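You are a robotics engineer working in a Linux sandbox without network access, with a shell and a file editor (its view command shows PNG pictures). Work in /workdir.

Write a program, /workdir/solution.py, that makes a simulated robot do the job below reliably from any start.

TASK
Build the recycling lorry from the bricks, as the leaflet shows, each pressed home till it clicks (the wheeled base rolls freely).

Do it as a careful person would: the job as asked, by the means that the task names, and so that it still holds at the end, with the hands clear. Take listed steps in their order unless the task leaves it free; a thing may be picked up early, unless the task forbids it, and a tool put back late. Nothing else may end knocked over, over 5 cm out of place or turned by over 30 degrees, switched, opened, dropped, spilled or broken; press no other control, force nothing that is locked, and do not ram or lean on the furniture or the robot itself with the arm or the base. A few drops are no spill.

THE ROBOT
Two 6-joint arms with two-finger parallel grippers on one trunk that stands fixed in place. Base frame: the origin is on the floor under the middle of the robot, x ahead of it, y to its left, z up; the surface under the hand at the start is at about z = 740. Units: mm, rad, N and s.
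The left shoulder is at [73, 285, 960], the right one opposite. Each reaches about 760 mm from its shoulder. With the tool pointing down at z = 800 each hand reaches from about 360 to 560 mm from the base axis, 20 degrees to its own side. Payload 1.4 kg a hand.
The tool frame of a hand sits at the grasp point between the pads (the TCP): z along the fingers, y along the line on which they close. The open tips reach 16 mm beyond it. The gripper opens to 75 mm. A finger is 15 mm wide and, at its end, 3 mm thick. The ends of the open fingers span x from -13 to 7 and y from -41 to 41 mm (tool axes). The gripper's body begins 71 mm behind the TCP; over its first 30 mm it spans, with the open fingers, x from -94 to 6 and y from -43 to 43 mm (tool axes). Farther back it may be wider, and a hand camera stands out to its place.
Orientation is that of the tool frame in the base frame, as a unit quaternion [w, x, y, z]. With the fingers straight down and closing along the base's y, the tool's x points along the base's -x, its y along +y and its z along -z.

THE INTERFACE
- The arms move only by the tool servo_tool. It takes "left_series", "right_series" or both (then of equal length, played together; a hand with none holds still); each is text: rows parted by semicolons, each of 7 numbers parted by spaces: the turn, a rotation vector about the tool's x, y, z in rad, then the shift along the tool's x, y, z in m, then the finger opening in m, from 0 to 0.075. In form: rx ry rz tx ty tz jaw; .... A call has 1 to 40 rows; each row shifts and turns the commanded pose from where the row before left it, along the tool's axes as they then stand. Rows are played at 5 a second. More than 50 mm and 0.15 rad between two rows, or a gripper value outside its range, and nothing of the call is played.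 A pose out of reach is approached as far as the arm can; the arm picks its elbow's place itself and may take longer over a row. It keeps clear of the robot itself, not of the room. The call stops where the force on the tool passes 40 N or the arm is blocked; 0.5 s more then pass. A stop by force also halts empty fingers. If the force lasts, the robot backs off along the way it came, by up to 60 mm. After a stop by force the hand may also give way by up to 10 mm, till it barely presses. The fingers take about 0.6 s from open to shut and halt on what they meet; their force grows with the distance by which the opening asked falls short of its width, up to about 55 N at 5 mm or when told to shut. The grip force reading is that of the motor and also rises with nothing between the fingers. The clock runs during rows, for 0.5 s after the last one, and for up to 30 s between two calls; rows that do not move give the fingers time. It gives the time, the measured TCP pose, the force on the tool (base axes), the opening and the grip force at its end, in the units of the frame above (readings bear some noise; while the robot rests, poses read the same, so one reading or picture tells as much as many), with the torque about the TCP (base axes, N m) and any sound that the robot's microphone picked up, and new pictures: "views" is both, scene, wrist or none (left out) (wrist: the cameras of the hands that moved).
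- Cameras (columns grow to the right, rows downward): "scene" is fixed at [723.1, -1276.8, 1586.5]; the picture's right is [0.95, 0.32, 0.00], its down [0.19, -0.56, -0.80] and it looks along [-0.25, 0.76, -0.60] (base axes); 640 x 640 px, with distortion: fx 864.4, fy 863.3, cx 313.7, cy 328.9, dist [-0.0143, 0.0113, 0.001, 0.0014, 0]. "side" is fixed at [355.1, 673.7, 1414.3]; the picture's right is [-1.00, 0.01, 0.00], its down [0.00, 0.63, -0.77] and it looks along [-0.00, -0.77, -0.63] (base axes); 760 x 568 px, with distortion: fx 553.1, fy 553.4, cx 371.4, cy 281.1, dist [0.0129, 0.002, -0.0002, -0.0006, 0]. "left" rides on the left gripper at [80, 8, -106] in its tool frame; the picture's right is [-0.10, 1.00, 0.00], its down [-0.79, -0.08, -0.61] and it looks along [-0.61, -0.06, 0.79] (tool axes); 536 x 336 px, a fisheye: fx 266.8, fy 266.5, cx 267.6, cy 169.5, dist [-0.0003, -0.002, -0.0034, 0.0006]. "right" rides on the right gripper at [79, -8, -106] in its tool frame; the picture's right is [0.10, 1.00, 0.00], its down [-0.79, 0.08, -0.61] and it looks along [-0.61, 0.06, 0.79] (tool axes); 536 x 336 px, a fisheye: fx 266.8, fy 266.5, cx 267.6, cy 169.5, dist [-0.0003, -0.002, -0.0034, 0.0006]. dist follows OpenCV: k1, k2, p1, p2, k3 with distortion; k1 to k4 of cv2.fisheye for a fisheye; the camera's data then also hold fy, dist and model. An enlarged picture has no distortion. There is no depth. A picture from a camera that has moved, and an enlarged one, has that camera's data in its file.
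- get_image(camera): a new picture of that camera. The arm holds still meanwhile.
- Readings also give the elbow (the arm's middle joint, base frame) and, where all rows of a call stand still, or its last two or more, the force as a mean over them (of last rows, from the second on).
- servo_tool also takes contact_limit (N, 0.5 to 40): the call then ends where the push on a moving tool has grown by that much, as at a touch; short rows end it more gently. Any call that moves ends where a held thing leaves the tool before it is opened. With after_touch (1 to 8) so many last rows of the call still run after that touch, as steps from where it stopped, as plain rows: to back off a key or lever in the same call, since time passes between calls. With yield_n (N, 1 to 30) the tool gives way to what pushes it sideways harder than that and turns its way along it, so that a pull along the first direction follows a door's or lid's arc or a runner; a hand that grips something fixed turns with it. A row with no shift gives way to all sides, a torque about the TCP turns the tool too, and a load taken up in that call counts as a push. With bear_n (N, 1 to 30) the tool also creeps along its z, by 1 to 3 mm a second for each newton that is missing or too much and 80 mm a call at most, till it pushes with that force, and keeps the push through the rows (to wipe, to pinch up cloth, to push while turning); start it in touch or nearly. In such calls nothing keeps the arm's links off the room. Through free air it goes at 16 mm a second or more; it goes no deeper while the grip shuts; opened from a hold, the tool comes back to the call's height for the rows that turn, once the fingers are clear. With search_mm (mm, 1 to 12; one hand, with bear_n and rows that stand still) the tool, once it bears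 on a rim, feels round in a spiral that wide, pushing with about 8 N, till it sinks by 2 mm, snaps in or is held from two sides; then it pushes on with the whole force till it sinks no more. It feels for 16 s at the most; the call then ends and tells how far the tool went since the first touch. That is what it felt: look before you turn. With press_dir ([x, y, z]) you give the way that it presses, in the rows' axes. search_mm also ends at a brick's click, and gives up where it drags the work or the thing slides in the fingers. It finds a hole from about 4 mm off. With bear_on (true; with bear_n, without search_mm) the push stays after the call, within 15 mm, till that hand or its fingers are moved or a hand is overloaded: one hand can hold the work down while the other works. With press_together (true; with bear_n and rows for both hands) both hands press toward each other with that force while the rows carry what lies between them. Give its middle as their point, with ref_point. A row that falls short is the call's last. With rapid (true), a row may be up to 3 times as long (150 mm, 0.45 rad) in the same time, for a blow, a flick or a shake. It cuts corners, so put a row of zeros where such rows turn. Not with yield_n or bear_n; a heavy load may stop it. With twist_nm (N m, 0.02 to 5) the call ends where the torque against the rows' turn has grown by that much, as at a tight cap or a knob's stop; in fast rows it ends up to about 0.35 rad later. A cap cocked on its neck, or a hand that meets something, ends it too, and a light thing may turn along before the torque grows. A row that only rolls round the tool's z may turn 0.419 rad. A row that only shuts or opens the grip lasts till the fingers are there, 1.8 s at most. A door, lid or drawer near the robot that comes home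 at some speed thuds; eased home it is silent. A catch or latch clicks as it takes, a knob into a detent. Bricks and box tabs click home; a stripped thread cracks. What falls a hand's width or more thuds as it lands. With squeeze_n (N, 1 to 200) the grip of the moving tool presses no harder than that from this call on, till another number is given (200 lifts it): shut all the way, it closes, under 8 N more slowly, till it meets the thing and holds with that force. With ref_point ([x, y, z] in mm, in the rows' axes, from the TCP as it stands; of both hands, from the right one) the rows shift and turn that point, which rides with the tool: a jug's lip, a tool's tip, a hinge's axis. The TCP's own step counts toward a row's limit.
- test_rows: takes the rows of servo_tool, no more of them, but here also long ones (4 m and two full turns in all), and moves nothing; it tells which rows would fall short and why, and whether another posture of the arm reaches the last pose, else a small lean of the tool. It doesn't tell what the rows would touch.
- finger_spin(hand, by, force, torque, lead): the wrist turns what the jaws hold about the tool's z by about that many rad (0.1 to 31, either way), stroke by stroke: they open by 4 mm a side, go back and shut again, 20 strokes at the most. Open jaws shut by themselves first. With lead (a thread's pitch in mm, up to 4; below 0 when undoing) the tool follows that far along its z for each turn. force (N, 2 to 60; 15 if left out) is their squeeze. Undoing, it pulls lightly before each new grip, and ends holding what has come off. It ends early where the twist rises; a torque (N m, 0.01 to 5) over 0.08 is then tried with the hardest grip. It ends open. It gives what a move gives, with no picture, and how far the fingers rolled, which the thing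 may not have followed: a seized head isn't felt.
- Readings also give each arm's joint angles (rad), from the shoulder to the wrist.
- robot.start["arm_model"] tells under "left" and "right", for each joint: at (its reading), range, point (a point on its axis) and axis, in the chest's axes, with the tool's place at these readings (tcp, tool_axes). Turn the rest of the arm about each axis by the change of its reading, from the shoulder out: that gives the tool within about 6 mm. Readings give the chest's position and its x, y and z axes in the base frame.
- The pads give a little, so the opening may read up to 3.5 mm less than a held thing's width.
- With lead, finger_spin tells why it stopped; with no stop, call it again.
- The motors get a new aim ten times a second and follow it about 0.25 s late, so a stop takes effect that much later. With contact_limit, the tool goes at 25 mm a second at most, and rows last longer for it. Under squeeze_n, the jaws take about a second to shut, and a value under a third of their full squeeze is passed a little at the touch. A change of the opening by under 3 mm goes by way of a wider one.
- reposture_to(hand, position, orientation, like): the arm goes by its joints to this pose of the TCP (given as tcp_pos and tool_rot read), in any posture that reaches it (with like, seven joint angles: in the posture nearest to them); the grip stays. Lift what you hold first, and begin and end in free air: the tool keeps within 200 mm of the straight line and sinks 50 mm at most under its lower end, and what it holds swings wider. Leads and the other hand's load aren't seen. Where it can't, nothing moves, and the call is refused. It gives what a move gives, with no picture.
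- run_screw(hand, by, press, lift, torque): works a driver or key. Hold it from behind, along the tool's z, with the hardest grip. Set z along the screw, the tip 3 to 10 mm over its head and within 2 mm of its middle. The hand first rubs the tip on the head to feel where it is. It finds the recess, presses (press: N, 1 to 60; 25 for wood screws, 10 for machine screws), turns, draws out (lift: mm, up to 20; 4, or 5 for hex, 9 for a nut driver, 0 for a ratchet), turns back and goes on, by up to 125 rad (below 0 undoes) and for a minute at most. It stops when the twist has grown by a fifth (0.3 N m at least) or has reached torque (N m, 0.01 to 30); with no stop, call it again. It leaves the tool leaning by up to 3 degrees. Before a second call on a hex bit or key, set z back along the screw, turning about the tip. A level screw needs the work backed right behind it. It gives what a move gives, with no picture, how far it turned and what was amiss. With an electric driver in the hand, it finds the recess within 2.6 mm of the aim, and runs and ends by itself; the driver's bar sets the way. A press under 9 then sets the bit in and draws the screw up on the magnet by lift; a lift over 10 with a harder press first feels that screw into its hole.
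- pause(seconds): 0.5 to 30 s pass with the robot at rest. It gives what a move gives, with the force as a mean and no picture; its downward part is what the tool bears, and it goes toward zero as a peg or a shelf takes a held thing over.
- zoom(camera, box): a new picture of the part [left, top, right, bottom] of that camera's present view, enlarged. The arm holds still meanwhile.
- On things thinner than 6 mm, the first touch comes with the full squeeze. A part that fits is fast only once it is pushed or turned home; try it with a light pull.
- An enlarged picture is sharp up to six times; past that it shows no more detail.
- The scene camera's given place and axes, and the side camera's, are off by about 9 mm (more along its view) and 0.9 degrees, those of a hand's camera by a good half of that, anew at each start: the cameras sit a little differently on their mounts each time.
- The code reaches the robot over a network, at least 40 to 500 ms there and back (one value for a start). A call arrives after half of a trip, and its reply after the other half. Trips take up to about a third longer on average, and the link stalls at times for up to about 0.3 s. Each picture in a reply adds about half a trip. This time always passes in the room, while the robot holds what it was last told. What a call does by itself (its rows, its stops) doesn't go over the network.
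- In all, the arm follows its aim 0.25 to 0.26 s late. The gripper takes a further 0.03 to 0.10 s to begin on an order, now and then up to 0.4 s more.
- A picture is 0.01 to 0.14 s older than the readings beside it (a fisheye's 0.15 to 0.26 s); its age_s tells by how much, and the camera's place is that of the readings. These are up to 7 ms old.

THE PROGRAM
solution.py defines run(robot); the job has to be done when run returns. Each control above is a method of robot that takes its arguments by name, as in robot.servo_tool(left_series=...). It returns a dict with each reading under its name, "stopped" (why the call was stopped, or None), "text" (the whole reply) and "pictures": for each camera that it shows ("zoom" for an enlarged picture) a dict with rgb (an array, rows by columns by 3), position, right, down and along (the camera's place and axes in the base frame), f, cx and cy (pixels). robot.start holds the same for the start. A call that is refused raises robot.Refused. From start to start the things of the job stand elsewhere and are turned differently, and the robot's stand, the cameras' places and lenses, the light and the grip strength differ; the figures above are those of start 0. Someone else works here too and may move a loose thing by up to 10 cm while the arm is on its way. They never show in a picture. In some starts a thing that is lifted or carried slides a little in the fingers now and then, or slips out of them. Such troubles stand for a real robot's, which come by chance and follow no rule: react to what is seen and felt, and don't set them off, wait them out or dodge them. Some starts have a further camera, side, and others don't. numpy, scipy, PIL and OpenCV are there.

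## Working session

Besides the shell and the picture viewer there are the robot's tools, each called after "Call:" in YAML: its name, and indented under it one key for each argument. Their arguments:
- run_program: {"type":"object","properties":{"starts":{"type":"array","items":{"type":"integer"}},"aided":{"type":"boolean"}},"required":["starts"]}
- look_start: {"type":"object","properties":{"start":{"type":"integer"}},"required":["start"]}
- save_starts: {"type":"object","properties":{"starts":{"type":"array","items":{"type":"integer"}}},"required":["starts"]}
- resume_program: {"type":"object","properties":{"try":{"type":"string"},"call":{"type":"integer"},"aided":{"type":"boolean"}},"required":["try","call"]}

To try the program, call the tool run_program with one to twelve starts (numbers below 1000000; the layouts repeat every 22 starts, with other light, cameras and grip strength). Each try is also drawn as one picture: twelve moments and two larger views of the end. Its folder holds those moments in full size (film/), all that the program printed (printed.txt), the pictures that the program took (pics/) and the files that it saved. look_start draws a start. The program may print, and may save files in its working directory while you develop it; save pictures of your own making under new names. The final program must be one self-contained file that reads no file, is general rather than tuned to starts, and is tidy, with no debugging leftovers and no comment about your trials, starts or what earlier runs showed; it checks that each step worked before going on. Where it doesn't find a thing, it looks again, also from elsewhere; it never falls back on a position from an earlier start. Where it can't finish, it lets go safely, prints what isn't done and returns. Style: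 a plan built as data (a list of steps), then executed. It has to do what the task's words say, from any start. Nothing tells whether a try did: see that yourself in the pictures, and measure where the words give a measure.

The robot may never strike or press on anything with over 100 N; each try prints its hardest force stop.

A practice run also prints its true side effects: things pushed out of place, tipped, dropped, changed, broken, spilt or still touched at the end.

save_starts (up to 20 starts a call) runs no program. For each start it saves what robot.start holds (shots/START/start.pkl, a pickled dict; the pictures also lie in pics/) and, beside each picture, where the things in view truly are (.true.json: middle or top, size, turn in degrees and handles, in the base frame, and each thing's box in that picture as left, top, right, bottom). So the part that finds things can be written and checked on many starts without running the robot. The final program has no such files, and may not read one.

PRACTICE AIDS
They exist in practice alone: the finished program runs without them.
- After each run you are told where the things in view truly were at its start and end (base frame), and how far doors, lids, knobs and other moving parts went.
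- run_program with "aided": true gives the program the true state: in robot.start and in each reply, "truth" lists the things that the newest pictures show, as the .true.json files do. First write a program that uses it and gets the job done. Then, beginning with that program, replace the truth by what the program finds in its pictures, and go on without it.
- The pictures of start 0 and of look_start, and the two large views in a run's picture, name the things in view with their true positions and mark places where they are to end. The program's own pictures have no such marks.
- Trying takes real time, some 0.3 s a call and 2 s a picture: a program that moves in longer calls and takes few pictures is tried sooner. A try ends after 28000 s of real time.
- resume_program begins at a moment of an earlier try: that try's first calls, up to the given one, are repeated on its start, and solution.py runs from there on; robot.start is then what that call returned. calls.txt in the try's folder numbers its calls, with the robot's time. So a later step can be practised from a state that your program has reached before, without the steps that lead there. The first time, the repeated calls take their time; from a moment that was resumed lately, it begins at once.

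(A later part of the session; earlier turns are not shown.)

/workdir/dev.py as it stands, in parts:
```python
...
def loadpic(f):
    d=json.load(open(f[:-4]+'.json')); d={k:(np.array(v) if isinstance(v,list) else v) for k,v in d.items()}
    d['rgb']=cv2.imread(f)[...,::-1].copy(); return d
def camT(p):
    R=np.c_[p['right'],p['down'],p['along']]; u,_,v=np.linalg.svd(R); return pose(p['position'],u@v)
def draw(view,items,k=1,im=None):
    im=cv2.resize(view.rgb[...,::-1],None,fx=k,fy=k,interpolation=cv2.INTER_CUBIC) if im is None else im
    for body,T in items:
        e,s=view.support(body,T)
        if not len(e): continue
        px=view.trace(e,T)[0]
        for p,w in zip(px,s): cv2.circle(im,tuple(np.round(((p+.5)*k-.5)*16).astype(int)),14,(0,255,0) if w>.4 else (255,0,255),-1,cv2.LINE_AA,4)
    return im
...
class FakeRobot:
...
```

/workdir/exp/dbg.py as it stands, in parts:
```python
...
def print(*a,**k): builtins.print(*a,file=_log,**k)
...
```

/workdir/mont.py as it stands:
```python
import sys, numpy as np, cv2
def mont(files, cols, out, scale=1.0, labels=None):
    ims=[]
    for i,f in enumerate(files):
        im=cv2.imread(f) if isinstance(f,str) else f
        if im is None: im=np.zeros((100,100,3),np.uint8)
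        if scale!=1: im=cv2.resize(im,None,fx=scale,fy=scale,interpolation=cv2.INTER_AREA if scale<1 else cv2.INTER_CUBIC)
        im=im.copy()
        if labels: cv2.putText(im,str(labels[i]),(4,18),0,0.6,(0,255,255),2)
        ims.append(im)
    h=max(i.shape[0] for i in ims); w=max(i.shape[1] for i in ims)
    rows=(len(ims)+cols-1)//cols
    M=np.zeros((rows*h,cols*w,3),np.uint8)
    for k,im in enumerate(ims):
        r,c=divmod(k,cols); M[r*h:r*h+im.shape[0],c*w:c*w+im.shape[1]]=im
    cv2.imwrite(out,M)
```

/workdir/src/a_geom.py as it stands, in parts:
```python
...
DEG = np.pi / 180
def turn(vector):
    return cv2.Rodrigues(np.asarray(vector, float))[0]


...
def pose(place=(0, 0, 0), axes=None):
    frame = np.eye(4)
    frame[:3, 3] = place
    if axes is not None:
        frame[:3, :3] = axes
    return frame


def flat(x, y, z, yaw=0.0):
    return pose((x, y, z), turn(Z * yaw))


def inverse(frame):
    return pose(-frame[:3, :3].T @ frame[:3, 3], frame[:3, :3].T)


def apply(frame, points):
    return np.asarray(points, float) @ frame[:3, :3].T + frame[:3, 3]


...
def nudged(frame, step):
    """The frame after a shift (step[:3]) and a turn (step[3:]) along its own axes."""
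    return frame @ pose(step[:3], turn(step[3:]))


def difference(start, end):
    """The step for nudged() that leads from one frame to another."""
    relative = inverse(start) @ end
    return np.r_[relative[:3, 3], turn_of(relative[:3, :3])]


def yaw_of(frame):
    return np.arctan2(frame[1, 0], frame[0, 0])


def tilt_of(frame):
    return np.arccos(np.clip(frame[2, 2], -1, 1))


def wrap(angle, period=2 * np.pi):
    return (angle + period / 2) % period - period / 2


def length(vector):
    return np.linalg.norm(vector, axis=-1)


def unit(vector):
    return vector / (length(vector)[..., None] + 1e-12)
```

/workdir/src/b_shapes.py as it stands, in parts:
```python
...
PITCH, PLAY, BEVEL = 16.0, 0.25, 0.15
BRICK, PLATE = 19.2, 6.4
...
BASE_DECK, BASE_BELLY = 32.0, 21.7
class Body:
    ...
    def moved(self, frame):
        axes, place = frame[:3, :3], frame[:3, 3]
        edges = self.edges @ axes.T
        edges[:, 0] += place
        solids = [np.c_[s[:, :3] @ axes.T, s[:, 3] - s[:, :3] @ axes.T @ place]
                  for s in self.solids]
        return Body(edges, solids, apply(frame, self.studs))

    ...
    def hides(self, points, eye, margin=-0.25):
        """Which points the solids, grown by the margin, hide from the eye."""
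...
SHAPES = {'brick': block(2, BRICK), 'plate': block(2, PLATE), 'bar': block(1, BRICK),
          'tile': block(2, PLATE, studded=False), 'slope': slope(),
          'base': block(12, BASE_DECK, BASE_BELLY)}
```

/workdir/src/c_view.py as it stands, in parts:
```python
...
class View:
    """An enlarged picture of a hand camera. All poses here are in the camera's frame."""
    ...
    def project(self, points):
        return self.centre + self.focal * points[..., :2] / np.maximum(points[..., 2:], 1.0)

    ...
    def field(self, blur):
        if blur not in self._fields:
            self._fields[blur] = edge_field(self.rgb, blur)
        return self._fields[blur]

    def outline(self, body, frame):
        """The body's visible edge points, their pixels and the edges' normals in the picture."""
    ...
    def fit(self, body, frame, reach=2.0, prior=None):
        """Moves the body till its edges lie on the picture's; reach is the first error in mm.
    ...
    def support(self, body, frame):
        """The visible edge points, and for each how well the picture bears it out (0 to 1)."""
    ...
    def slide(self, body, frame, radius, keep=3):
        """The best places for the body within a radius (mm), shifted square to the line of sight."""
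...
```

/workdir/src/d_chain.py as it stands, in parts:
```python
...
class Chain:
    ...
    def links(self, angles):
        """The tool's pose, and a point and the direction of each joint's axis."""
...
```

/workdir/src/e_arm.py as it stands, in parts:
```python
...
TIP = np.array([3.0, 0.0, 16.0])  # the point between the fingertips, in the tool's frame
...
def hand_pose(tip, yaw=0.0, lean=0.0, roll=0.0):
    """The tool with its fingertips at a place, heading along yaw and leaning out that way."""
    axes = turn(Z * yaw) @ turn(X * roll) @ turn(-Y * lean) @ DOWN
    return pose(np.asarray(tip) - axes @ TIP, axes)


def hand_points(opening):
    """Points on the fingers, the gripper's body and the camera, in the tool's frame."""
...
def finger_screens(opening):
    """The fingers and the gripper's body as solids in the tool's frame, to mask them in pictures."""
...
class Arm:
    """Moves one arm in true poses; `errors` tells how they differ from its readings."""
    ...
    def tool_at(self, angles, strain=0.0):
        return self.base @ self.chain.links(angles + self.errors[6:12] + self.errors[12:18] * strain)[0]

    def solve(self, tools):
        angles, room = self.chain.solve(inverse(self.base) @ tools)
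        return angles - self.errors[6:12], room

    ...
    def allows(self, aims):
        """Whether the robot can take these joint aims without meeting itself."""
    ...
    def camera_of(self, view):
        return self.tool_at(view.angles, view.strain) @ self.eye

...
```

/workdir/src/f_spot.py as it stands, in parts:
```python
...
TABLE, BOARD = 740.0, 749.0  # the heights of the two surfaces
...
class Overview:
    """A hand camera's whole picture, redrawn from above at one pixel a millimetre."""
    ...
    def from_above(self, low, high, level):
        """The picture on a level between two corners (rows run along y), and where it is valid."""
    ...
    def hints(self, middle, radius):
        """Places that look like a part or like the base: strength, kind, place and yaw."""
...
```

```bash
cd /workdir && cat runs/019_start*/log.txt | grep -v True | head; cat > src/g_identify.py <<'EOF'


# ------------------------------------------------------------------ telling what a thing is

SIZES = {'brick': (32, 48, BRICK), 'plate': (32, 48, PLATE), 'tile': (32, 48, PLATE),
         'slope': (32, 48, BRICK), 'bar': (16, 48, BRICK), 'base': (192, 48, BASE_DECK)}
HALF_TURN = flat(0, 0, 0, np.pi)
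UPRIGHT, ON_SIDE = [np.zeros(3)], [Y * np.pi / 2, -Y * np.pi / 2]
STANCES = {'brick': UPRIGHT, 'plate': UPRIGHT, 'tile': UPRIGHT, 'base': UPRIGHT,
           'slope': [np.zeros(3), Z * np.pi], 'bar': UPRIGHT + ON_SIDE}


def middle_of(shape, frame):
    return apply(frame, Z * SIZES[shape][2] / 2)


def evidence(view, body, frame):
    """How much more of a body's outline the picture bears out than chance would."""
    return float((view.support(body, frame)[1] - 0.33).sum())


def identify(view, place, yaw, stances):
    """The shape and pose (camera frame) that best explain a hint, with the evidence and score."""
    camera = view.arm.camera_of(view)
    eye, guesses = camera[:3, 3], []
    for shape, turns in stances.items():
        body, size = SHAPES[shape], np.array(SIZES[shape])
        for stance in turns:
            height = abs(turn(stance)[2]) @ size
            top = eye + (place - eye) * (BOARD - 2 + height - eye[2]) / (place[2] - eye[2])
            for spin, tilt in ((0, 0 * X), (9, 0 * X), (-9, 0 * X), (0, X), (0, -X), (0, Y), (0, -Y)):
                axes = turn(Z * (yaw + spin * DEG)) @ turn(tilt * 14 * DEG) @ turn(stance)
                guess = inverse(camera) @ pose(top - Z * height / 2, axes) @ pose(-Z * size[2] / 2)
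                guesses += [(score, shape, frame) for score, frame in view.slide(body, guess, 13, 1)]
    guesses.sort(key=lambda guess: -guess[0])
    fits, tried = [], []
    for _, shape, frame in guesses:
        if tried.count(shape) < 2 and len(tried) < 7:
            tried.append(shape)
            frame, score = view.fit(SHAPES[shape], frame, 2.5)
            fits.append((evidence(view, SHAPES[shape], frame), score, shape, frame))
    return max(fits, key=lambda fit: fit[0], default=(0.0, 0.0, None, None))


def best_slot(view, body, frame):
    """Studs repeat, so a fit of the base may be some studs out: tries the places beside it."""
    for _ in range(4):
        fits = [view.fit(body, frame @ pose(shift * PITCH), 1.0)[0] for shift in (0 * X, X, -X, Y, -Y)]
        best = np.argmax([evidence(view, body, fit) for fit in fits])
        frame = fits[best]
        if best == 0:
            break
    return frame, view.score(body, frame)


def tint(view, shape, frame):
    """The colour of a part's sides and of its top, without the gloss."""
    sx, sy, height = SIZES[shape]
    eye, shares = inverse(frame)[:3, 3], np.linspace(-0.42, 0.42, 8)
    grid = np.array(list(itertools.product(shares, shares)))
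    faces = [np.c_[grid * [sx, sy], np.full(64, height)]]
    if abs(eye[0]) > sx:
        faces.append(np.c_[np.full(64, np.sign(eye[0]) * sx / 2), (grid + [0, 0.5]) * [sy, height]])
    if abs(eye[1]) > sy:
        faces.append(np.insert((grid + [0, 0.5]) * [sx, height], 1, np.sign(eye[1]) * sy / 2, axis=1))
    colours = []
    for points in faces:
        points = apply(frame, points)
        pixels = view.project(points).round().astype(int)
        keep = ((pixels >= 0) & (pixels < view.size)).all(axis=1)
        for screen, margin in view.screens:
            keep &= ~screen.hides(points, np.zeros(3), margin)
        if keep.sum() > 20:
            colours.append(np.median(view.rgb[pixels[keep, 1], pixels[keep, 0]], axis=0))
    return colours
EOF
cat >> dev.py <<'EOF'
def load_survey(run):
    st,out=pickle.load(open(f'/workdir/runs/{run}/survey.pkl','rb'))
    arms={s:Arm(FakeRobot(st),s) for s in ('left','right')}
    for o in out:
        if 'sight' in o: arms[o['side']].sight=o['sight']
    return st,arms,[o for o in out if 'zooms' in o]
def zview(arm,o,z):
    v=View(dict(rgb=cv2.imdecode(z['jpg'],1),f=z['f'],cx=z['cx'],cy=z['cy'])); v.arm,v.angles,v.strain=arm,z['angles'],o['strain']
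    v.screens.append((finger_screens(o['opening']).moved(inverse(arm.eye)),1.5)); return v
EOF
cat > t23.py <<'EOF'
from dev import *
cv2.setNumThreads(1)
for run in sys.argv[1:]:
  st,arms,out=load_survey('019_start'+run); res=[]; t=time.time()
  for k,o in enumerate(out):
    arm=arms[o['side']]
    for j,z in enumerate(o['zooms']):
        v=zview(arm,o,z); s,kind,place,yaw=z['hint']
        e,sc,shape,T=identify(v,place,yaw,{'base':UPRIGHT} if kind=='base' else {k:v for k,v in STANCES.items() if k!='base'})
        if kind=='base' and shape: T,sc=best_slot(v,SHAPES['base'],T); e=evidence(v,SHAPES['base'],T)
        if shape: res.append(dict(k=k,j=j,hint=s,e=e,sc=sc,shape=shape,T=T,W=arm.camera_of(v)@T,tint=tint(v,shape,T),n=len(v.outline(SHAPES[shape],T)[0])))
  print(run,len(res),time.time()-t); pickle.dump(res,open(f'v/id{run}.pkl','wb'))
EOF
python3 t23.py 0 1 3 & python3 t23.py 4 7 16; wait
```

```text
left 2 False [0. 0. 0.]
4 150 38.51332378387451
7 148 43.799489974975586
16 168 42.547685861587524
0 174 50.244041442871094
1 153 43.72254681587219
3 161 44.943252086639404
```

```bash
cd /workdir && cat > t24.py <<'EOF'
from dev import *
run=sys.argv[1]; st,arms,out=load_survey('019_start'+run); res=pickle.load(open(f'v/id{run}.pkl','rb'))
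lo,hi=float(sys.argv[2]),float(sys.argv[3]); ims=[]
print(np.histogram([r['sc'] for r in res],np.arange(0,1.01,.1))[0])
for r in sorted([r for r in res if lo<=r['sc']<hi],key=lambda r:r['sc'])[:60]:
    o=out[r['k']]; v=zview(arms[o['side']],o,o['zooms'][r['j']]); im=cv2.resize(draw(v,[(SHAPES[r['shape']],r['T'])]),(160,160),interpolation=cv2.INTER_AREA)
    cv2.putText(im,f"{r['shape']} {r['sc']:.2f} {r['e']:.0f}",(2,12),0,.42,(0,255,255),1); cv2.putText(im,f"z{r['W'][2,3]:.0f} t{tilt_of(r['W'])/DEG:.0f}",(2,155),0,.42,(0,255,255),1); ims.append(im)
mont(ims,10,'v/a.png')
EOF
python3 t24.py 4 .33 .68
```

```text
[ 0  5 10 20 24 18  9 14 45  5]
```

View /workdir/v/a.png

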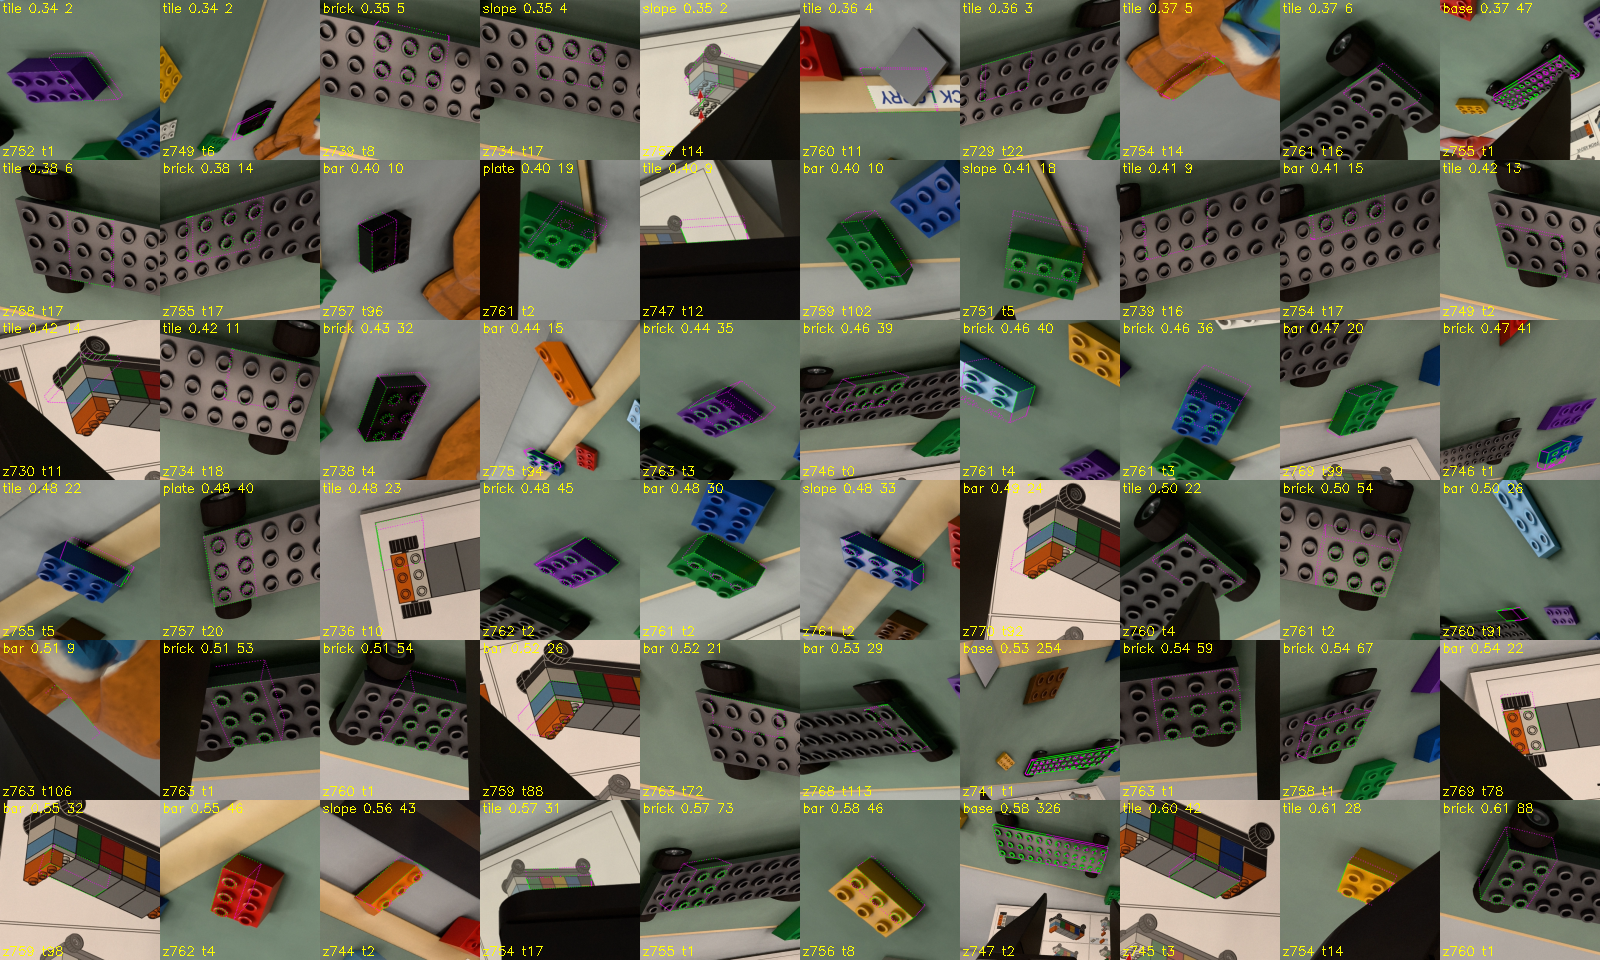

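```bash
cd /workdir && cat > t25.py <<'EOF'
from dev import *
ims=[]
for run in '0 1 3 4 7 16'.split():
    st,arms,out=load_survey('019_start'+run); c=[t for t in st['truth'] if t['name'].startswith('black')][0]['centre']
    zs=[(length(np.array(c)-z['hint'][2]),o,z) for o in out for z in o['zooms']]; zs=sorted([z for z in zs if z[0]<35],key=lambda z:-z[2]['hint'][0])[:2]
    for _,o,z in zs:
        v=zview(arms[o['side']],o,z); im=v.rgb[90:446,90:446,::-1]
        f=np.sqrt(v.field(2.0)[90:446,90:446,2])
        ims.append(np.vstack([cv2.resize(np.clip(np.sqrt(im/255.)*2.2*255,0,255).astype(np.uint8),(130,130),interpolation=cv2.INTER_AREA),cv2.resize(cv2.cvtColor(np.clip(f*40,0,255).astype(np.uint8),cv2.COLOR_GRAY2BGR),(130,130),interpolation=cv2.INTER_AREA)])); print(run,round(float(z['hint'][0]),2),v.rgb[258:278,258:278].mean((0,1)),end='; ')
mont(ims,12,'v/a.png')
EOF
python3 t25.py
```

```text
0 0.82 [12.46  8.65  6.7 ]; 0 0.8 [55.85 50.91 45.84]; 1 0.71 [10.41  8.86 10.39]; 1 0.56 [6.18 5.69 6.78]; 3 0.59 [12.04 10.15  8.73]; 3 0.58 [ 3.27 10.85  3.43]; 4 0.57 [14.43  9.01  5.36]; 4 0.56 [21.28 15.35 11.09]; 7 0.68 [32.3  29.75 32.29]; 7 0.48 [ 5.47 19.49 12.48]; 16 0.8 [ 2.01 11.99  3.21]; 16 0.71 [ 2.54 12.56  4.08]; 
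```

View /workdir/v/a.png

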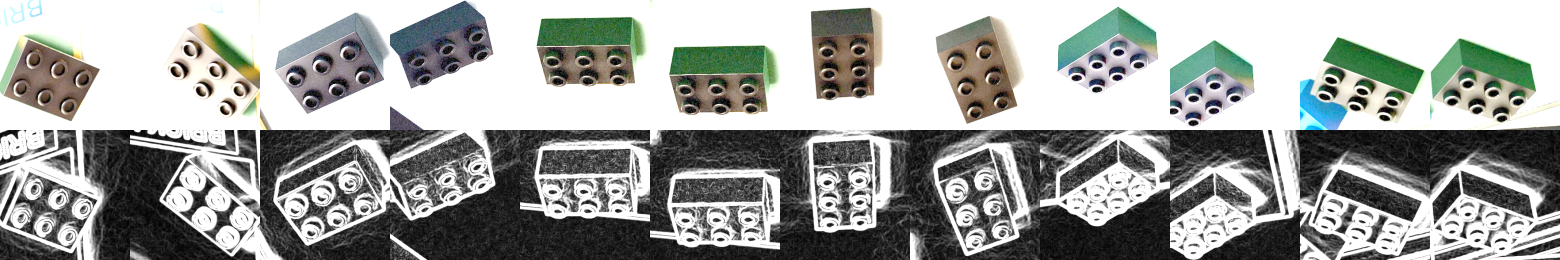

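```bash
cd /workdir && python3 - <<'EOF'
s=open('/workdir/src/g_identify.py').read()
a=s.index('def identify('); b=s.index('def best_slot')
s=s[:a]+'''def shapes_for(view, place):
    """The shapes that the colour at a hint allows."""
    pixel = view.project(apply(inverse(view.arm.camera_of(view)), place))
    patch = cv2.getRectSubPix(view.rgb, (61, 61), tuple(np.clip(pixel, 0, view.size).tolist()))
    red, green, blue = patch.reshape(-1, 3).T + 4.0
    shapes = ['brick']
    if np.mean((blue < 0.6 * red) & (green > 0.25 * red) & (green < 0.75 * red) & (red > 60)) > 0.2:
        shapes += ['slope', 'bar']
    if np.mean((patch.min(axis=2) > 0.65 * patch.max(axis=2)).ravel() & (green > 45)) > 0.4:
        shapes += ['tile', 'plate']
    return shapes


def identify(view, place, yaw, stances):
    """The evidence, score, shape and pose (camera frame) of the best explanation for a hint."""
    camera = view.arm.camera_of(view)
    eye, fits = camera[:3, 3], []
    for shape, turns in stances.items():
        body, size, guesses = SHAPES[shape], np.array(SIZES[shape]), []
        yaws = [yaw] if shape == 'base' else [yaw, yaw + np.pi / 2]
        for stance, heading in itertools.product(turns, yaws):
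            height = abs(turn(stance)[2]) @ size
            top = eye + (place - eye) * (BOARD - 2 + height - eye[2]) / (place[2] - eye[2])
            for spin, tilt in ((0, 0 * X), (1, 0 * X), (-1, 0 * X), (0, X), (0, -X), (0, Y), (0, -Y)):
                wobble = np.arctan2(8 if tilt.any() else 4, size.max() / 2 + 4)
                axes = turn(Z * (heading + spin * wobble)) @ turn(tilt * wobble) @ turn(stance)
                guess = inverse(camera) @ pose(top - Z * height / 2, axes) @ pose(-Z * size[2] / 2)
                guesses += view.slide(body, guess, 15, 2)
        guesses.sort(key=lambda guess: -guess[0])
        for _, frame in guesses[:4]:
            frame, score = view.fit(body, frame, 2.5)
            if 0.45 < score < 0.75:
                frame, score = view.fit(body, frame, 1.5)
            fits.append((evidence(view, body, frame), score, shape, frame))
            if score > 0.78:
                break
    return max(fits, key=lambda fit: fit[0], default=(0.0, 0.0, None, None))


'''+s[b:]
open('/workdir/src/g_identify.py','w').write(s)
EOF
sed -i "s/{k:v for k,v in STANCES.items() if k!='base'}/{k:STANCES[k] for k in shapes_for(v,place)}/" t23.py
python3 t23.py 0 1 3 & python3 t23.py 4 7 16; wait
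cat > t26.py <<'EOF'
from dev import *
good=[];bad=[];ims=[]
for run in '0 1 3 4 7 16'.split():
    st,arms,out=load_survey('019_start'+run); res=pickle.load(open(f'v/id{run}.pkl','rb')); tr=st['truth']; cnt=[0]*len(tr)
    for r in res:
        c=middle_of(r['shape'],r['W']); d=[length((c-t['centre'])[:2]) for t in tr]; i=int(np.argmin(d)); t=tr[i]
        sh='base' if 'base' in t['name'] else 'slope' if 'slop' in t['name'] else 'tile' if 'tile' in t['name'] else 'brick'
        ok=d[i]<38 and sh==r['shape'] and abs(wrap(yaw_of(r['W'])-(t['yaw']+(0 if sh in('base','slope') else 90))*DEG,np.pi))<8*DEG and abs(tilt_of(r['W'])/DEG-t['tilt'])<7
        if ok and r['sc']>.66: cnt[i]+=1
        (good if ok else bad).append(r['sc'])
        if not ok and r['sc']>.62 and not (r['shape']=='brick' and r['sc']>.8):
            o=out[r['k']]; v=zview(arms[o['side']],o,o['zooms'][r['j']]); im=cv2.resize(draw(v,[(SHAPES[r['shape']],r['T'])]),(130,130),interpolation=cv2.INTER_AREA)
            cv2.putText(im,f"{r['shape']} {r['sc']:.2f} {r['e']:.0f}",(2,12),0,.4,(0,255,255),1); cv2.putText(im,f"{run} z{r['W'][2,3]:.0f} t{tilt_of(r['W'])/DEG:.0f}",(2,125),0,.4,(0,255,255),1); ims.append((r['sc'],im))
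    print(run,cnt)
print(np.histogram(good,np.arange(.3,1.01,.05))[0],np.histogram(bad,np.arange(.3,1.01,.05))[0],len(ims))
mont([i for _,i in sorted(ims,key=lambda k:k[0])][:72],12,'v/a.png')
EOF
python3 t26.py
```

```text
4 150 48.7780237197876
7 148 39.48395824432373
16 168 47.75082015991211
0 174 56.94449210166931
1 153 42.24048089981079
3 161 45.83530068397522
0 [4, 2, 4, 4, 6, 2, 5, 12, 5, 8, 9, 3, 4, 2, 5, 0]
1 [2, 5, 3, 2, 4, 4, 1, 2, 9, 7, 4, 5, 4, 2, 0, 3]
3 [3, 8, 5, 9, 5, 3, 1, 5, 7, 9, 10, 3, 6, 4, 3, 1]
4 [4, 2, 6, 4, 4, 2, 1, 6, 5, 3, 5, 2, 4, 2, 0, 0]
7 [4, 6, 5, 7, 6, 1, 4, 3, 2, 5, 5, 4, 5, 4, 2, 1]
16 [5, 4, 6, 3, 6, 4, 1, 4, 3, 5, 7, 4, 7, 3, 5, 5]
[  0   3   2   5   4   4   5   3  29  45 125 162  36   0] [32 46 44 35 56 50 35 21 10 21 34 60 17  0] 116
```

View /workdir/v/a.png

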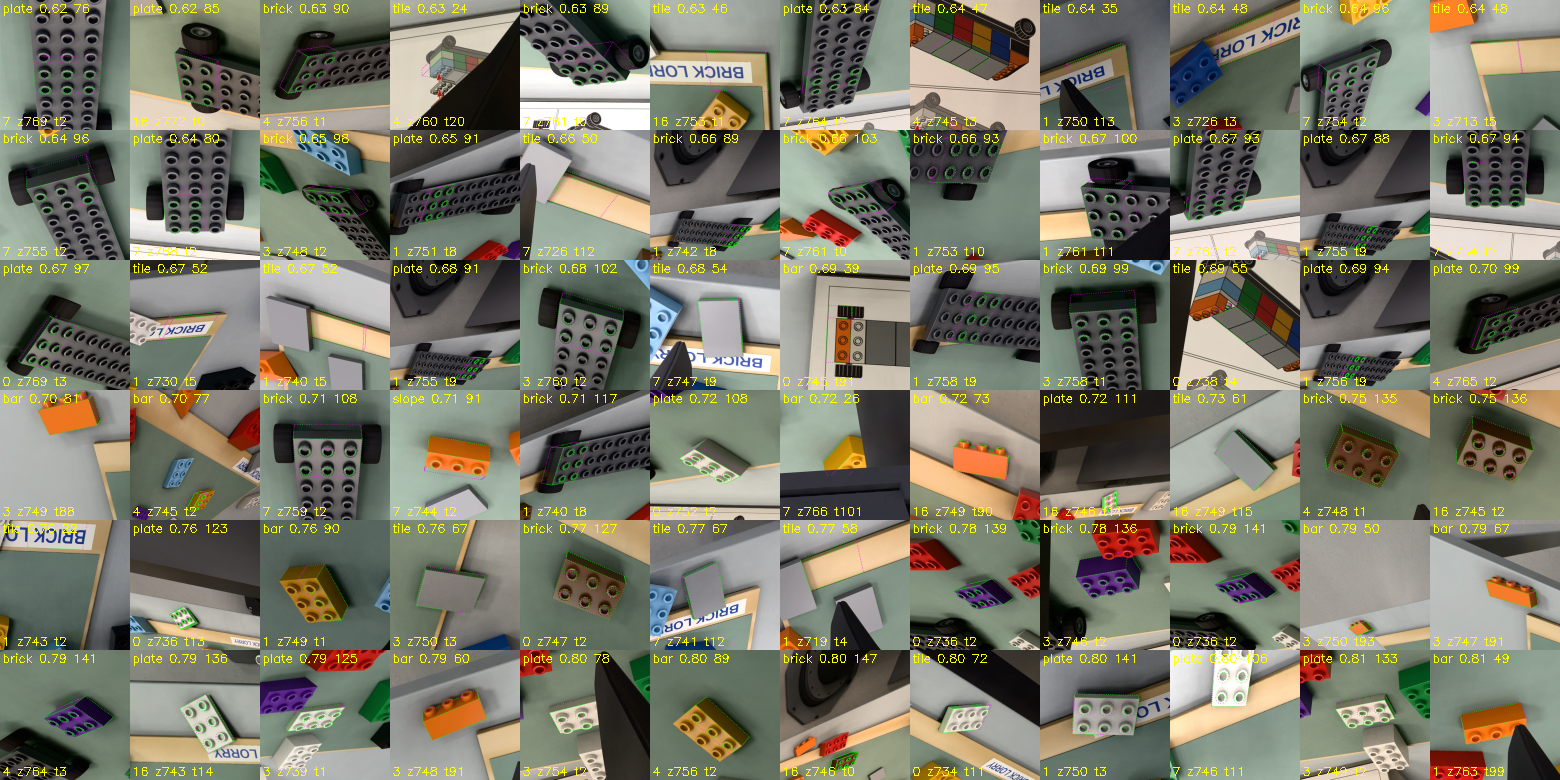

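```bash
cd /workdir && cat >> dev.py <<'EOF'
def oview(arm,o):
    ov=Overview.__new__(Overview); ov.arm,ov.angles,ov.strain,ov.opening,ov.rgb=arm,o['angles'],o['strain'],o['opening'],o['rgb']; return ov
EOF
cat > t27.py <<'EOF'
from dev import *
ims=[]
for run,i in (('0',15),('1',14),('4',14),('4',15),('1',6),('3',6),('4',6),('16',6),('7',5),('3',15)):
    st,arms,out=load_survey('019_start'+run); res=pickle.load(open(f'v/id{run}.pkl','rb')); c=np.array(st['truth'][i]['centre']); row=[]
    for k,o in enumerate(out):
        arm=arms[o['side']]; ov=oview(arm,o); rgb,valid=ov.from_above(c[:2]-64,c[:2]+64,762)
        if valid[44:84,44:84].mean()>.6:
            hs=[h for h in ov.hints(c,90) if h[1]=='part' and length(h[2][:2]-c[:2])<35]; im=(rgb[...,::-1]*np.where(valid,1,.5)[...,None]).astype(np.uint8).copy()
            r=[r for r in res if r['k']==k and length(r['W'][:2,3]-c[:2])<35]
            cv2.putText(im,f"{run} {k} {hs[0][0] if hs else 0:.2f}",(2,12),0,.45,(0,0,255),1)
            if r: r=max(r,key=lambda r:r['sc']); cv2.putText(im,f"{r['shape']} {r['sc']:.2f}",(2,122),0,.45,(0,0,255),1)
            row.append(im)
    ims+=(row+[np.zeros((128,128,3),np.uint8)]*5)[:5]
mont(ims,10,'v/a.png')
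EOF
python3 t27.py
```

```text
(no output)
```

View /workdir/v/a.png

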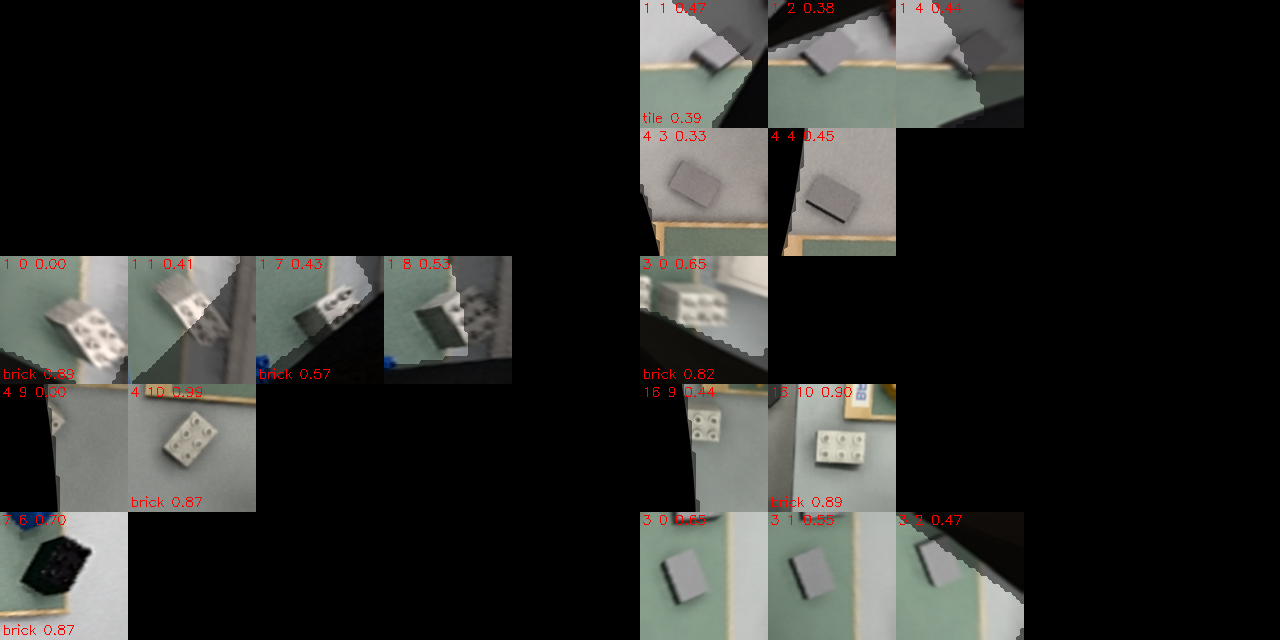

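```bash
cd /workdir && cat > t28.py <<'EOF'
from dev import *
st,arms,out=load_survey('019_start0')
for a in arms.values(): a.sight=np.zeros(3)
xs,ys=np.meshgrid(np.arange(150,740,10.),np.arange(-740,440,10.)); P=np.c_[xs.ravel(),ys.ravel(),np.full(xs.size,760)]
want=((xs>=200)&(xs<=680)&(ys>=-690)&(ys<=390)); scr=finger_screens(75); HP=hand_points(75)
def cover(arm,T):
    C=T@arm.eye; s=apply(inverse(C),P); px=arm.pixel(s)
    v=((px>2)&(px<[533,333])).all(1)&(unit(s)[:,2]>.62)&(unit(C[:3,3]-P)[:,2]>.68)&~scr.hides(apply(arm.eye,s),arm.eye[:3,3],3.)
    return cv2.erode(v.reshape(xs.shape).astype(np.uint8),cv2.getStructuringElement(2,(7,7)))>0
c=[]
for side,arm in arms.items():
    for x,y,z,yaw,lean in itertools.product(range(200,521,40),range(-60,341,80) if side=='left' else range(-660,1,80),(900,),(-40,-15,15,40),(0,15,30)):
        T=hand_pose([x,y,z],yaw*DEG,lean*DEG); q,room=arm.solve(T); hp=apply(T,HP)
        if room<.15 or (hp[:,0]>490+.6*(hp[:,2]-750)).any() or hp[:,1].max()>410: continue
        w=apply(T,[-44,0,-167])
        if length(w[:2]-arm.chain.foot[:2])<170 or ((hp[:,0]<150)&(abs(hp[:,1])<230)).any() or ((hp[:,0]<110)).any(): continue
        c.append(((side,x,y,z,yaw,lean),cover(arm,T)&want))
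print(len(c)); M=np.array([m for _,m in c]).reshape(len(c),-1).astype(np.float32)
def gain(n): return np.array([1,.3,.05,0])[np.minimum(n,3)]
sel=[]
for k in range(14): sel.append(int((M@gain(M[sel].sum(0).astype(int))).argmax()))
for it in range(4):
    for k in range(14): sel[k]=int((M@gain(M[sel[:k]+sel[k+1:]].sum(0).astype(int))).argmax())
n=M[sel].sum(0); print([(n[want.ravel()]>=k).mean().round(3) for k in (1,2,3)])
for p in sorted(c[k][0] for k in sel): print(p)
n=n.reshape(xs.shape).astype(int)
for i in range(0,xs.shape[1],4): print(int(xs[0,i]),''.join(str(n[j,i]) if want[j,i] else ' ' for j in range(0,xs.shape[0],2)))
EOF
python3 t28.py
```

```text
966
[np.float64(0.881), np.float64(0.48), np.float64(0.118)]
('left', 280, 180, 900, 15, 0)
('left', 320, 260, 900, -40, 0)
('left', 440, 180, 900, 40, 0)
('left', 480, 260, 900, -40, 0)
('left', 520, 180, 900, -40, 15)
('right', 240, -260, 900, -15, 0)
('right', 320, -580, 900, 40, 0)
('right', 320, -500, 900, -40, 0)
('right', 360, -100, 900, 40, 0)
('right', 440, -500, 900, 40, 0)
('right', 440, -420, 900, 40, 0)
('right', 480, -340, 900, 40, 0)
('right', 480, -260, 900, 40, 0)
('right', 520, -180, 900, 40, 15)
150                                                            
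190                                                            
230    111111111122222111111111111111111111112111111111111111  
270    111112222122223111222211111111122322223222222222111111  
310    000111222211111122222231112223233222222222222221222222  
350    011111222212222322323331222233312211112111233222222211  
390    111111222333233334433332233222322111212112334431122222  
430    112111122223432223221233333212322111112223444332001111  
470    111002211322232333122322221111112111222222132221111111  
510    112111221122123323333322222111111111222222222222212210  
550    011112211121223332332122333211110111122222222221122111  
590    111122211221132112101222322221100001112222222122001111  
630    000011102221222111211211121100000000000001121111112111  
670    000000000000111011100110000000000000000000000011001110  
710                                                            
```

```bash
cd /workdir && cat > t29.py <<'EOF'
from dev import *
from scipy.optimize import least_squares
p=loadpic('start0/pics/000_side.png'); C=camT(p); px=np.array([(35,215),(178,100),(260,215),(180,362)],float)
def corners(v):
    x,y,yaw,lean,w,h=v; F=flat(x,y,741,yaw); up=np.array([np.sin(lean),0,np.cos(lean)])
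    return apply(F,[Y*w/2+up*h,-Y*w/2+up*h,-Y*w/2,Y*w/2])
def res(v):
    s=apply(inverse(C),corners(v)); return (s[:,:2]/s[:,2:]*p['f']+[p['cx'],p['cy']]-px).ravel()
r=least_squares(res,[580,-100,0,.6,400,280]); print(r.x,r.x[2:4]/DEG,r.fun,corners(r.x))
def ground(u,z):
    d=C[:3,:3]@np.r_[(np.array(u)-[p['cx'],p['cy']])/p['f'],1]; return C[:3,3]+d*(z-C[2,3])/d[2]
print([ground(u,749) for u in ((237,435),(289,168),(445,433))])
ims=[]
for s in (1,2,5,6,7,9,12,13,15,17,18,20):
    f=glob.glob(f'shots/{s}/pics/*side.png')
    if f: ims.append(cv2.resize(cv2.imread(f[0]),(380,284),interpolation=cv2.INTER_AREA))
mont(ims,4,'v/a.png')
EOF
python3 t29.py
```

```text
[ 629.53 -161.02   -0.17    0.5   439.29  299.19] [-9.76 28.68] [ 1.5   1.89 -2.18 -2.7   2.49  1.59 -1.81 -1.18] [[ 808.27   31.11 1003.48]
 [ 733.83 -401.83 1003.48]
 [ 592.31 -377.49  741.  ]
 [ 666.75   55.44  741.  ]]
[array([542.53, 204.57, 749.  ]), array([ 555.44, -590.83,  749.  ]), array([247.48, 203.1 , 749.  ])]
```

View /workdir/v/a.png

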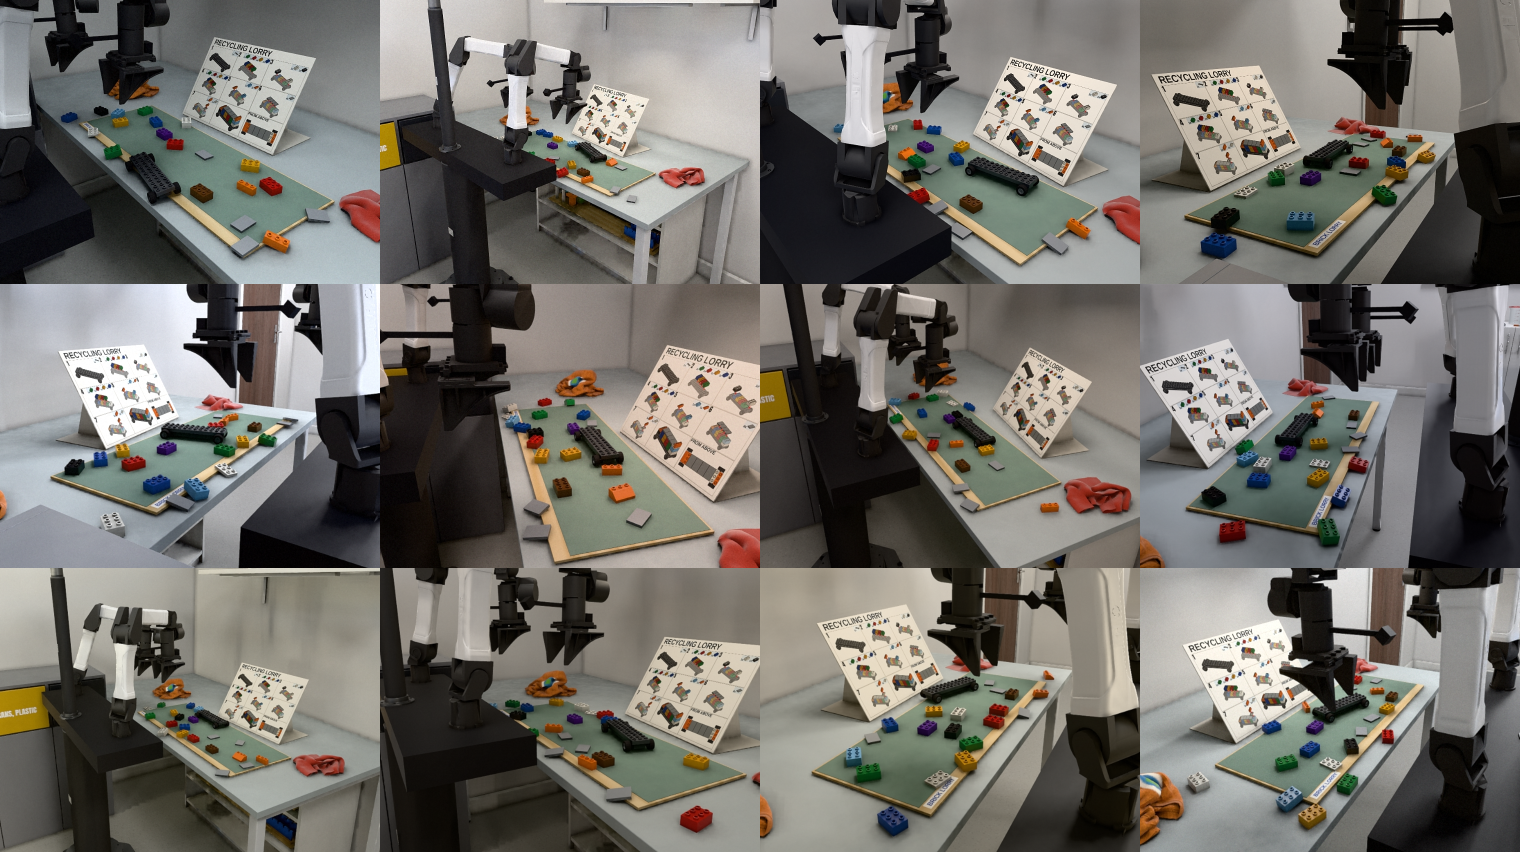

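```bash
cd /workdir
cat > src/h_world.py <<'EOF'


# ------------------------------------------------------------------ the things and where they lie

ERROR_SPREAD = np.r_[8, 5, 5, 0.01, 0.025, 0.012, [0.02] * 6, [0.002] * 6, [0.005] * 3]


class Thing:
    """A part or the base, with the sightings of it since it last moved."""

    def __init__(self, shape, frame):
        self.shape, self.frame, self.body = shape, frame, SHAPES[shape]
        self.sightings, self.tints = [], []
        self.colour, self.weight = None, 0.0

    @property
    def middle(self):
        return middle_of(self.shape, self.frame)

    def like(self, frame):
        """Of the two ways round that look the same, the one nearer to this thing's pose."""
        flipped = self.shape != 'slope' and frame[:3, 1] @ self.frame[:3, 1] < 0
        return frame @ HALF_TURN if flipped else frame

    def sighted(self, view, seen):
        camera = view.arm.camera_of(view)
        seen = inverse(camera) @ self.like(camera @ seen)
        ray = seen[:3, :3].T @ unit(seen[:3, 3])
        vague = length(seen[:3, 3]) / 300 * (1.6 if self.shape in ('tile', 'bar') else 1.0)
        weight = np.eye(6) / (0.007 + 0.007 * vague) ** 2
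        weight[:3, :3] = np.linalg.inv(np.eye(3) * 1.4 ** 2 + np.outer(ray, ray) * (1.5 * vague ** 2) ** 2)
        self.sightings.append((view.arm, view.angles, view.strain, seen, weight))


def error_slopes(arm, angles, strain, frame):
    """How a pose that the camera sees shifts and turns, along its own axes, with each error."""
    tool, points, axes = arm.chain.links(angles + arm.errors[6:12] + arm.errors[12:18] * strain)
    base = arm.base
    tool, points, axes = base @ tool, apply(base, points), axes @ base[:3, :3].T
    points = np.r_[[arm.chain.foot] * 3, points, points, [apply(tool, TIP)] * 3]
    axes = np.r_[np.eye(3), axes, axes * strain[:, None], tool[:3, :3].T]
    twists = np.r_[np.eye(3, 6), np.c_[np.cross(axes, frame[:3, 3] - points), axes]]
    return np.r_[frame[:3, :3].T @ twists[:, :3].T, frame[:3, :3].T @ twists[:, 3:].T]


def calibrate(arms, things, doubts):
    """Sets the arms' errors and the things' poses so that all sightings agree.

    Most things lie flat on the board; doubts say, round by round, how far off they may seem."""
    columns = {arm: slice(21 * k, 21 * k + 21) for k, arm in enumerate(arms)}
    for doubt in doubts:
        normal = np.diag(np.tile(1 / ERROR_SPREAD ** 2, len(arms)))
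        push = -normal @ np.concatenate([arm.errors for arm in arms])
        blocks = []
        for thing in things:
            own, cross, pull = np.eye(6) * 1e-6, np.zeros((len(push), 6)), np.zeros(6)
            for arm, angles, strain, seen, weight in thing.sightings:
                frame = arm.tool_at(angles, strain) @ arm.eye @ seen
                miss, slopes = difference(thing.frame, frame), error_slopes(arm, angles, strain, frame)
                weight = weight / (1 + miss @ weight @ miss / (12 * doubt ** 2))
                normal[columns[arm], columns[arm]] += slopes.T @ weight @ slopes
                push[columns[arm]] -= slopes.T @ weight @ miss
                cross[columns[arm]] -= slopes.T @ weight
                own += weight
                pull += weight @ miss
            up = thing.frame[2, :3]
            if up[2] > 0.9 and thing.sightings:
                miss = np.array([thing.frame[2, 3] - BOARD, -up[1], up[0]])
                spread = np.array([1.3, 0.012, 0.012]) * doubt
                stiffness = 9 / spread ** 2 / (1 + ((miss / spread) ** 2).sum() / 3) ** 2
                own[2:5, 2:5] += np.diag(stiffness)
                pull[2:5] += stiffness * miss * [-1, 1, 1]
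            own = np.linalg.inv(own)
            normal -= cross @ own @ cross.T
            push -= cross @ own @ pull
            blocks.append((own, cross, pull))
        step = np.linalg.solve(normal, push)
        for arm in arms:
            arm.errors = arm.errors + step[columns[arm]]
        for thing, (own, cross, pull) in zip(things, blocks):
            thing.frame = nudged(thing.frame, own @ (pull - cross.T @ step))
EOF
cat > t30.py <<'EOF'
from dev import *
cv2.setNumThreads(1); allt=[]
for run in '0 1 3 4 7 16'.split():
    st,arms,out=load_survey('019_start'+run); res=pickle.load(open(f'v/id{run}.pkl','rb')); things=[]; t0=time.time(); first=[]
    for k,o in enumerate(out):
        arm=arms[o['side']]; ds=[]
        for r in res:
            if r['k']!=k or r['sc']<.72 or r['e']<45: continue
            v=type('V',(),{})(); v.arm,v.angles,v.strain=arm,o['zooms'][r['j']]['angles'],o['strain']; W=arm.camera_of(v)@r['T']
            m=[t for t in things if t.shape==r['shape'] and length(t.frame[:3,3]-W[:3,3])<35 and length(difference(t.frame,t.like(W))[3:])<.2]
            if m: t=min(m,key=lambda t:length(t.frame[:3,3]-W[:3,3])); ds.append(length(t.frame[:3,3]-W[:3,3]))
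            else: t=Thing(r['shape'],W); things.append(t)
            t.sighted(v,r['T']); t.tints.append(r['tint']); t.weight+=r['e']
        first.append(round(np.median(ds),1) if ds else -1)
        calibrate(list(arms.values()),things,(8,4,2,1))
    print(run,len(things),'t',round(time.time()-t0,1),np.array(first))
    R=np.array([difference(t.frame,a.tool_at(q,s)@a.eye@seen) for t in things if len(t.sightings)>2 for a,q,s,seen,w in t.sightings]); print('  rms',R[:,:3].std(0),R[:,3:].std(0)/DEG)
    E=[]
    for tr in st['truth']:
        t=min(things,key=lambda t:length(t.middle-tr['centre'])); d=t.middle-tr['centre']+[0,0,0 if t.shape=='tile' else 2]
        if length(d)<30: E.append(np.r_[d,tilt_of(t.frame)/DEG-tr['tilt']]); t.colour=tr['name']
    E=np.array(E); print('  vs truth',len(E),E.mean(0),E.std(0))
    print('  extra',[(t.shape,len(t.sightings),t.frame[:3,3].round().astype(int).tolist(),round(tilt_of(t.frame)/DEG)) for t in things if not t.colour])
    allt+=[(run,t.shape,t.colour,t.tints) for t in things]
pickle.dump(allt,open('v/tints.pkl','wb'))
EOF
python3 t30.py
```

```text
0 20 t 1.1 [-1.   5.8  1.4  2.5  3.4  4.3 10.3  4.4  6.2  3.   2.2]
  rms [0.78 0.72 0.88] [0.19 0.33 0.13]
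  vs truth 15 [-6.05 -2.41  0.66  0.07] [1.49 1.13 2.38 0.35]
  extra [('brick', 7, [404, -76, 749], 0), ('bar', 4, [428, -566, 749], 0), ('brick', 4, [287, -404, 749], 0), ('tile', 1, [212, -34, 748], 9), ('plate', 3, [214, -30, 746], 11)]
1 23 t 1.0 [ 0.7  6.5  3.9  1.8  4.9  3.8 28.2  2.6  1.9  4.3  2.2]
  rms [0.94 0.86 0.73] [0.17 0.26 0.13]
  vs truth 15 [-6.9   1.15  0.25 -0.11] [1.1  0.98 0.98 0.51]
  extra [('brick', 5, [437, -400, 749], 0), ('bar', 2, [538, -448, 749], 0), ('brick', 6, [553, -72, 749], 0), ('plate', 6, [384, 93, 749], 1), ('tile', 5, [572, -246, 749], 0), ('bar', 1, [524, -451, 766], 100), ('tile', 1, [401, -544, 725], 5), ('bar', 1, [488, 104, 749], 0)]
3 21 t 1.3 [ 0.4  5.8  1.2  2.4  2.9  3.1 17.7  5.2  3.4  2.3  2.3]
  rms [0.71 0.6  0.63] [0.18 0.33 0.15]
  vs truth 16 [ 4.99 -3.83 -0.11  0.  ] [1.67 1.09 0.45 0.25]
  extra [('brick', 8, [564, -77, 749], 0), ('brick', 6, [448, -404, 749], 0), ('plate', 6, [612, -12, 749], 0), ('bar', 3, [354, -618, 748], 90), ('tile', 3, [484, 192, 749], 0)]
4 19 t 0.7 [-1.   4.4  2.1  2.8  1.7  2.7 28.8  4.6  2.6  2.8  1.4]
  rms [0.58 0.52 0.66] [0.21 0.21 0.1 ]
  vs truth 14 [-3.38  4.09  0.83 -0.14] [1.11 0.73 2.3  0.74]
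  extra [('brick', 6, [406, -19, 749], 0), ('plate', 7, [408, 122, 749], 0), ('bar', 4, [400, -562, 747], 89), ('brick', 3, [291, -347, 749], 0), ('bar', 1, [324, 132, 749], 0)]
7 22 t 1.0 [-1.   2.6  2.4  3.3  3.4  3.5 16.5  4.7  4.9  3.6  1.3]
  rms [1.52 0.48 0.94] [0.16 0.21 0.08]
  vs truth 16 [ 2.62  2.31 -0.04  0.  ] [2.2  0.68 0.5  0.26]
  extra [('brick', 7, [449, -298, 749], 0), ('bar', 4, [567, -373, 749], 0), ('plate', 6, [373, 53, 746], 11), ('slope', 4, [569, -306, 749], 0), ('brick', 5, [562, 30, 749], 0), ('tile', 1, [373, 247, 745], 12)]
16 21 t 1.1 [ 0.6  4.4  1.9  2.5  4.1  3.5 24.5  1.7  3.1  4.3  2.2]
  rms [0.73 0.77 1.01] [0.3  0.29 0.11]
  vs truth 16 [-2.93  3.81  0.58 -0.1 ] [2.97 1.01 1.98 0.41]
  extra [('brick', 9, [455, -19, 749], 0), ('brick', 3, [343, -348, 749], 0), ('plate', 2, [266, 140, 746], 11), ('brick', 1, [268, 140, 735], 10), ('tile', 1, [270, -57, 746], 12)]
```

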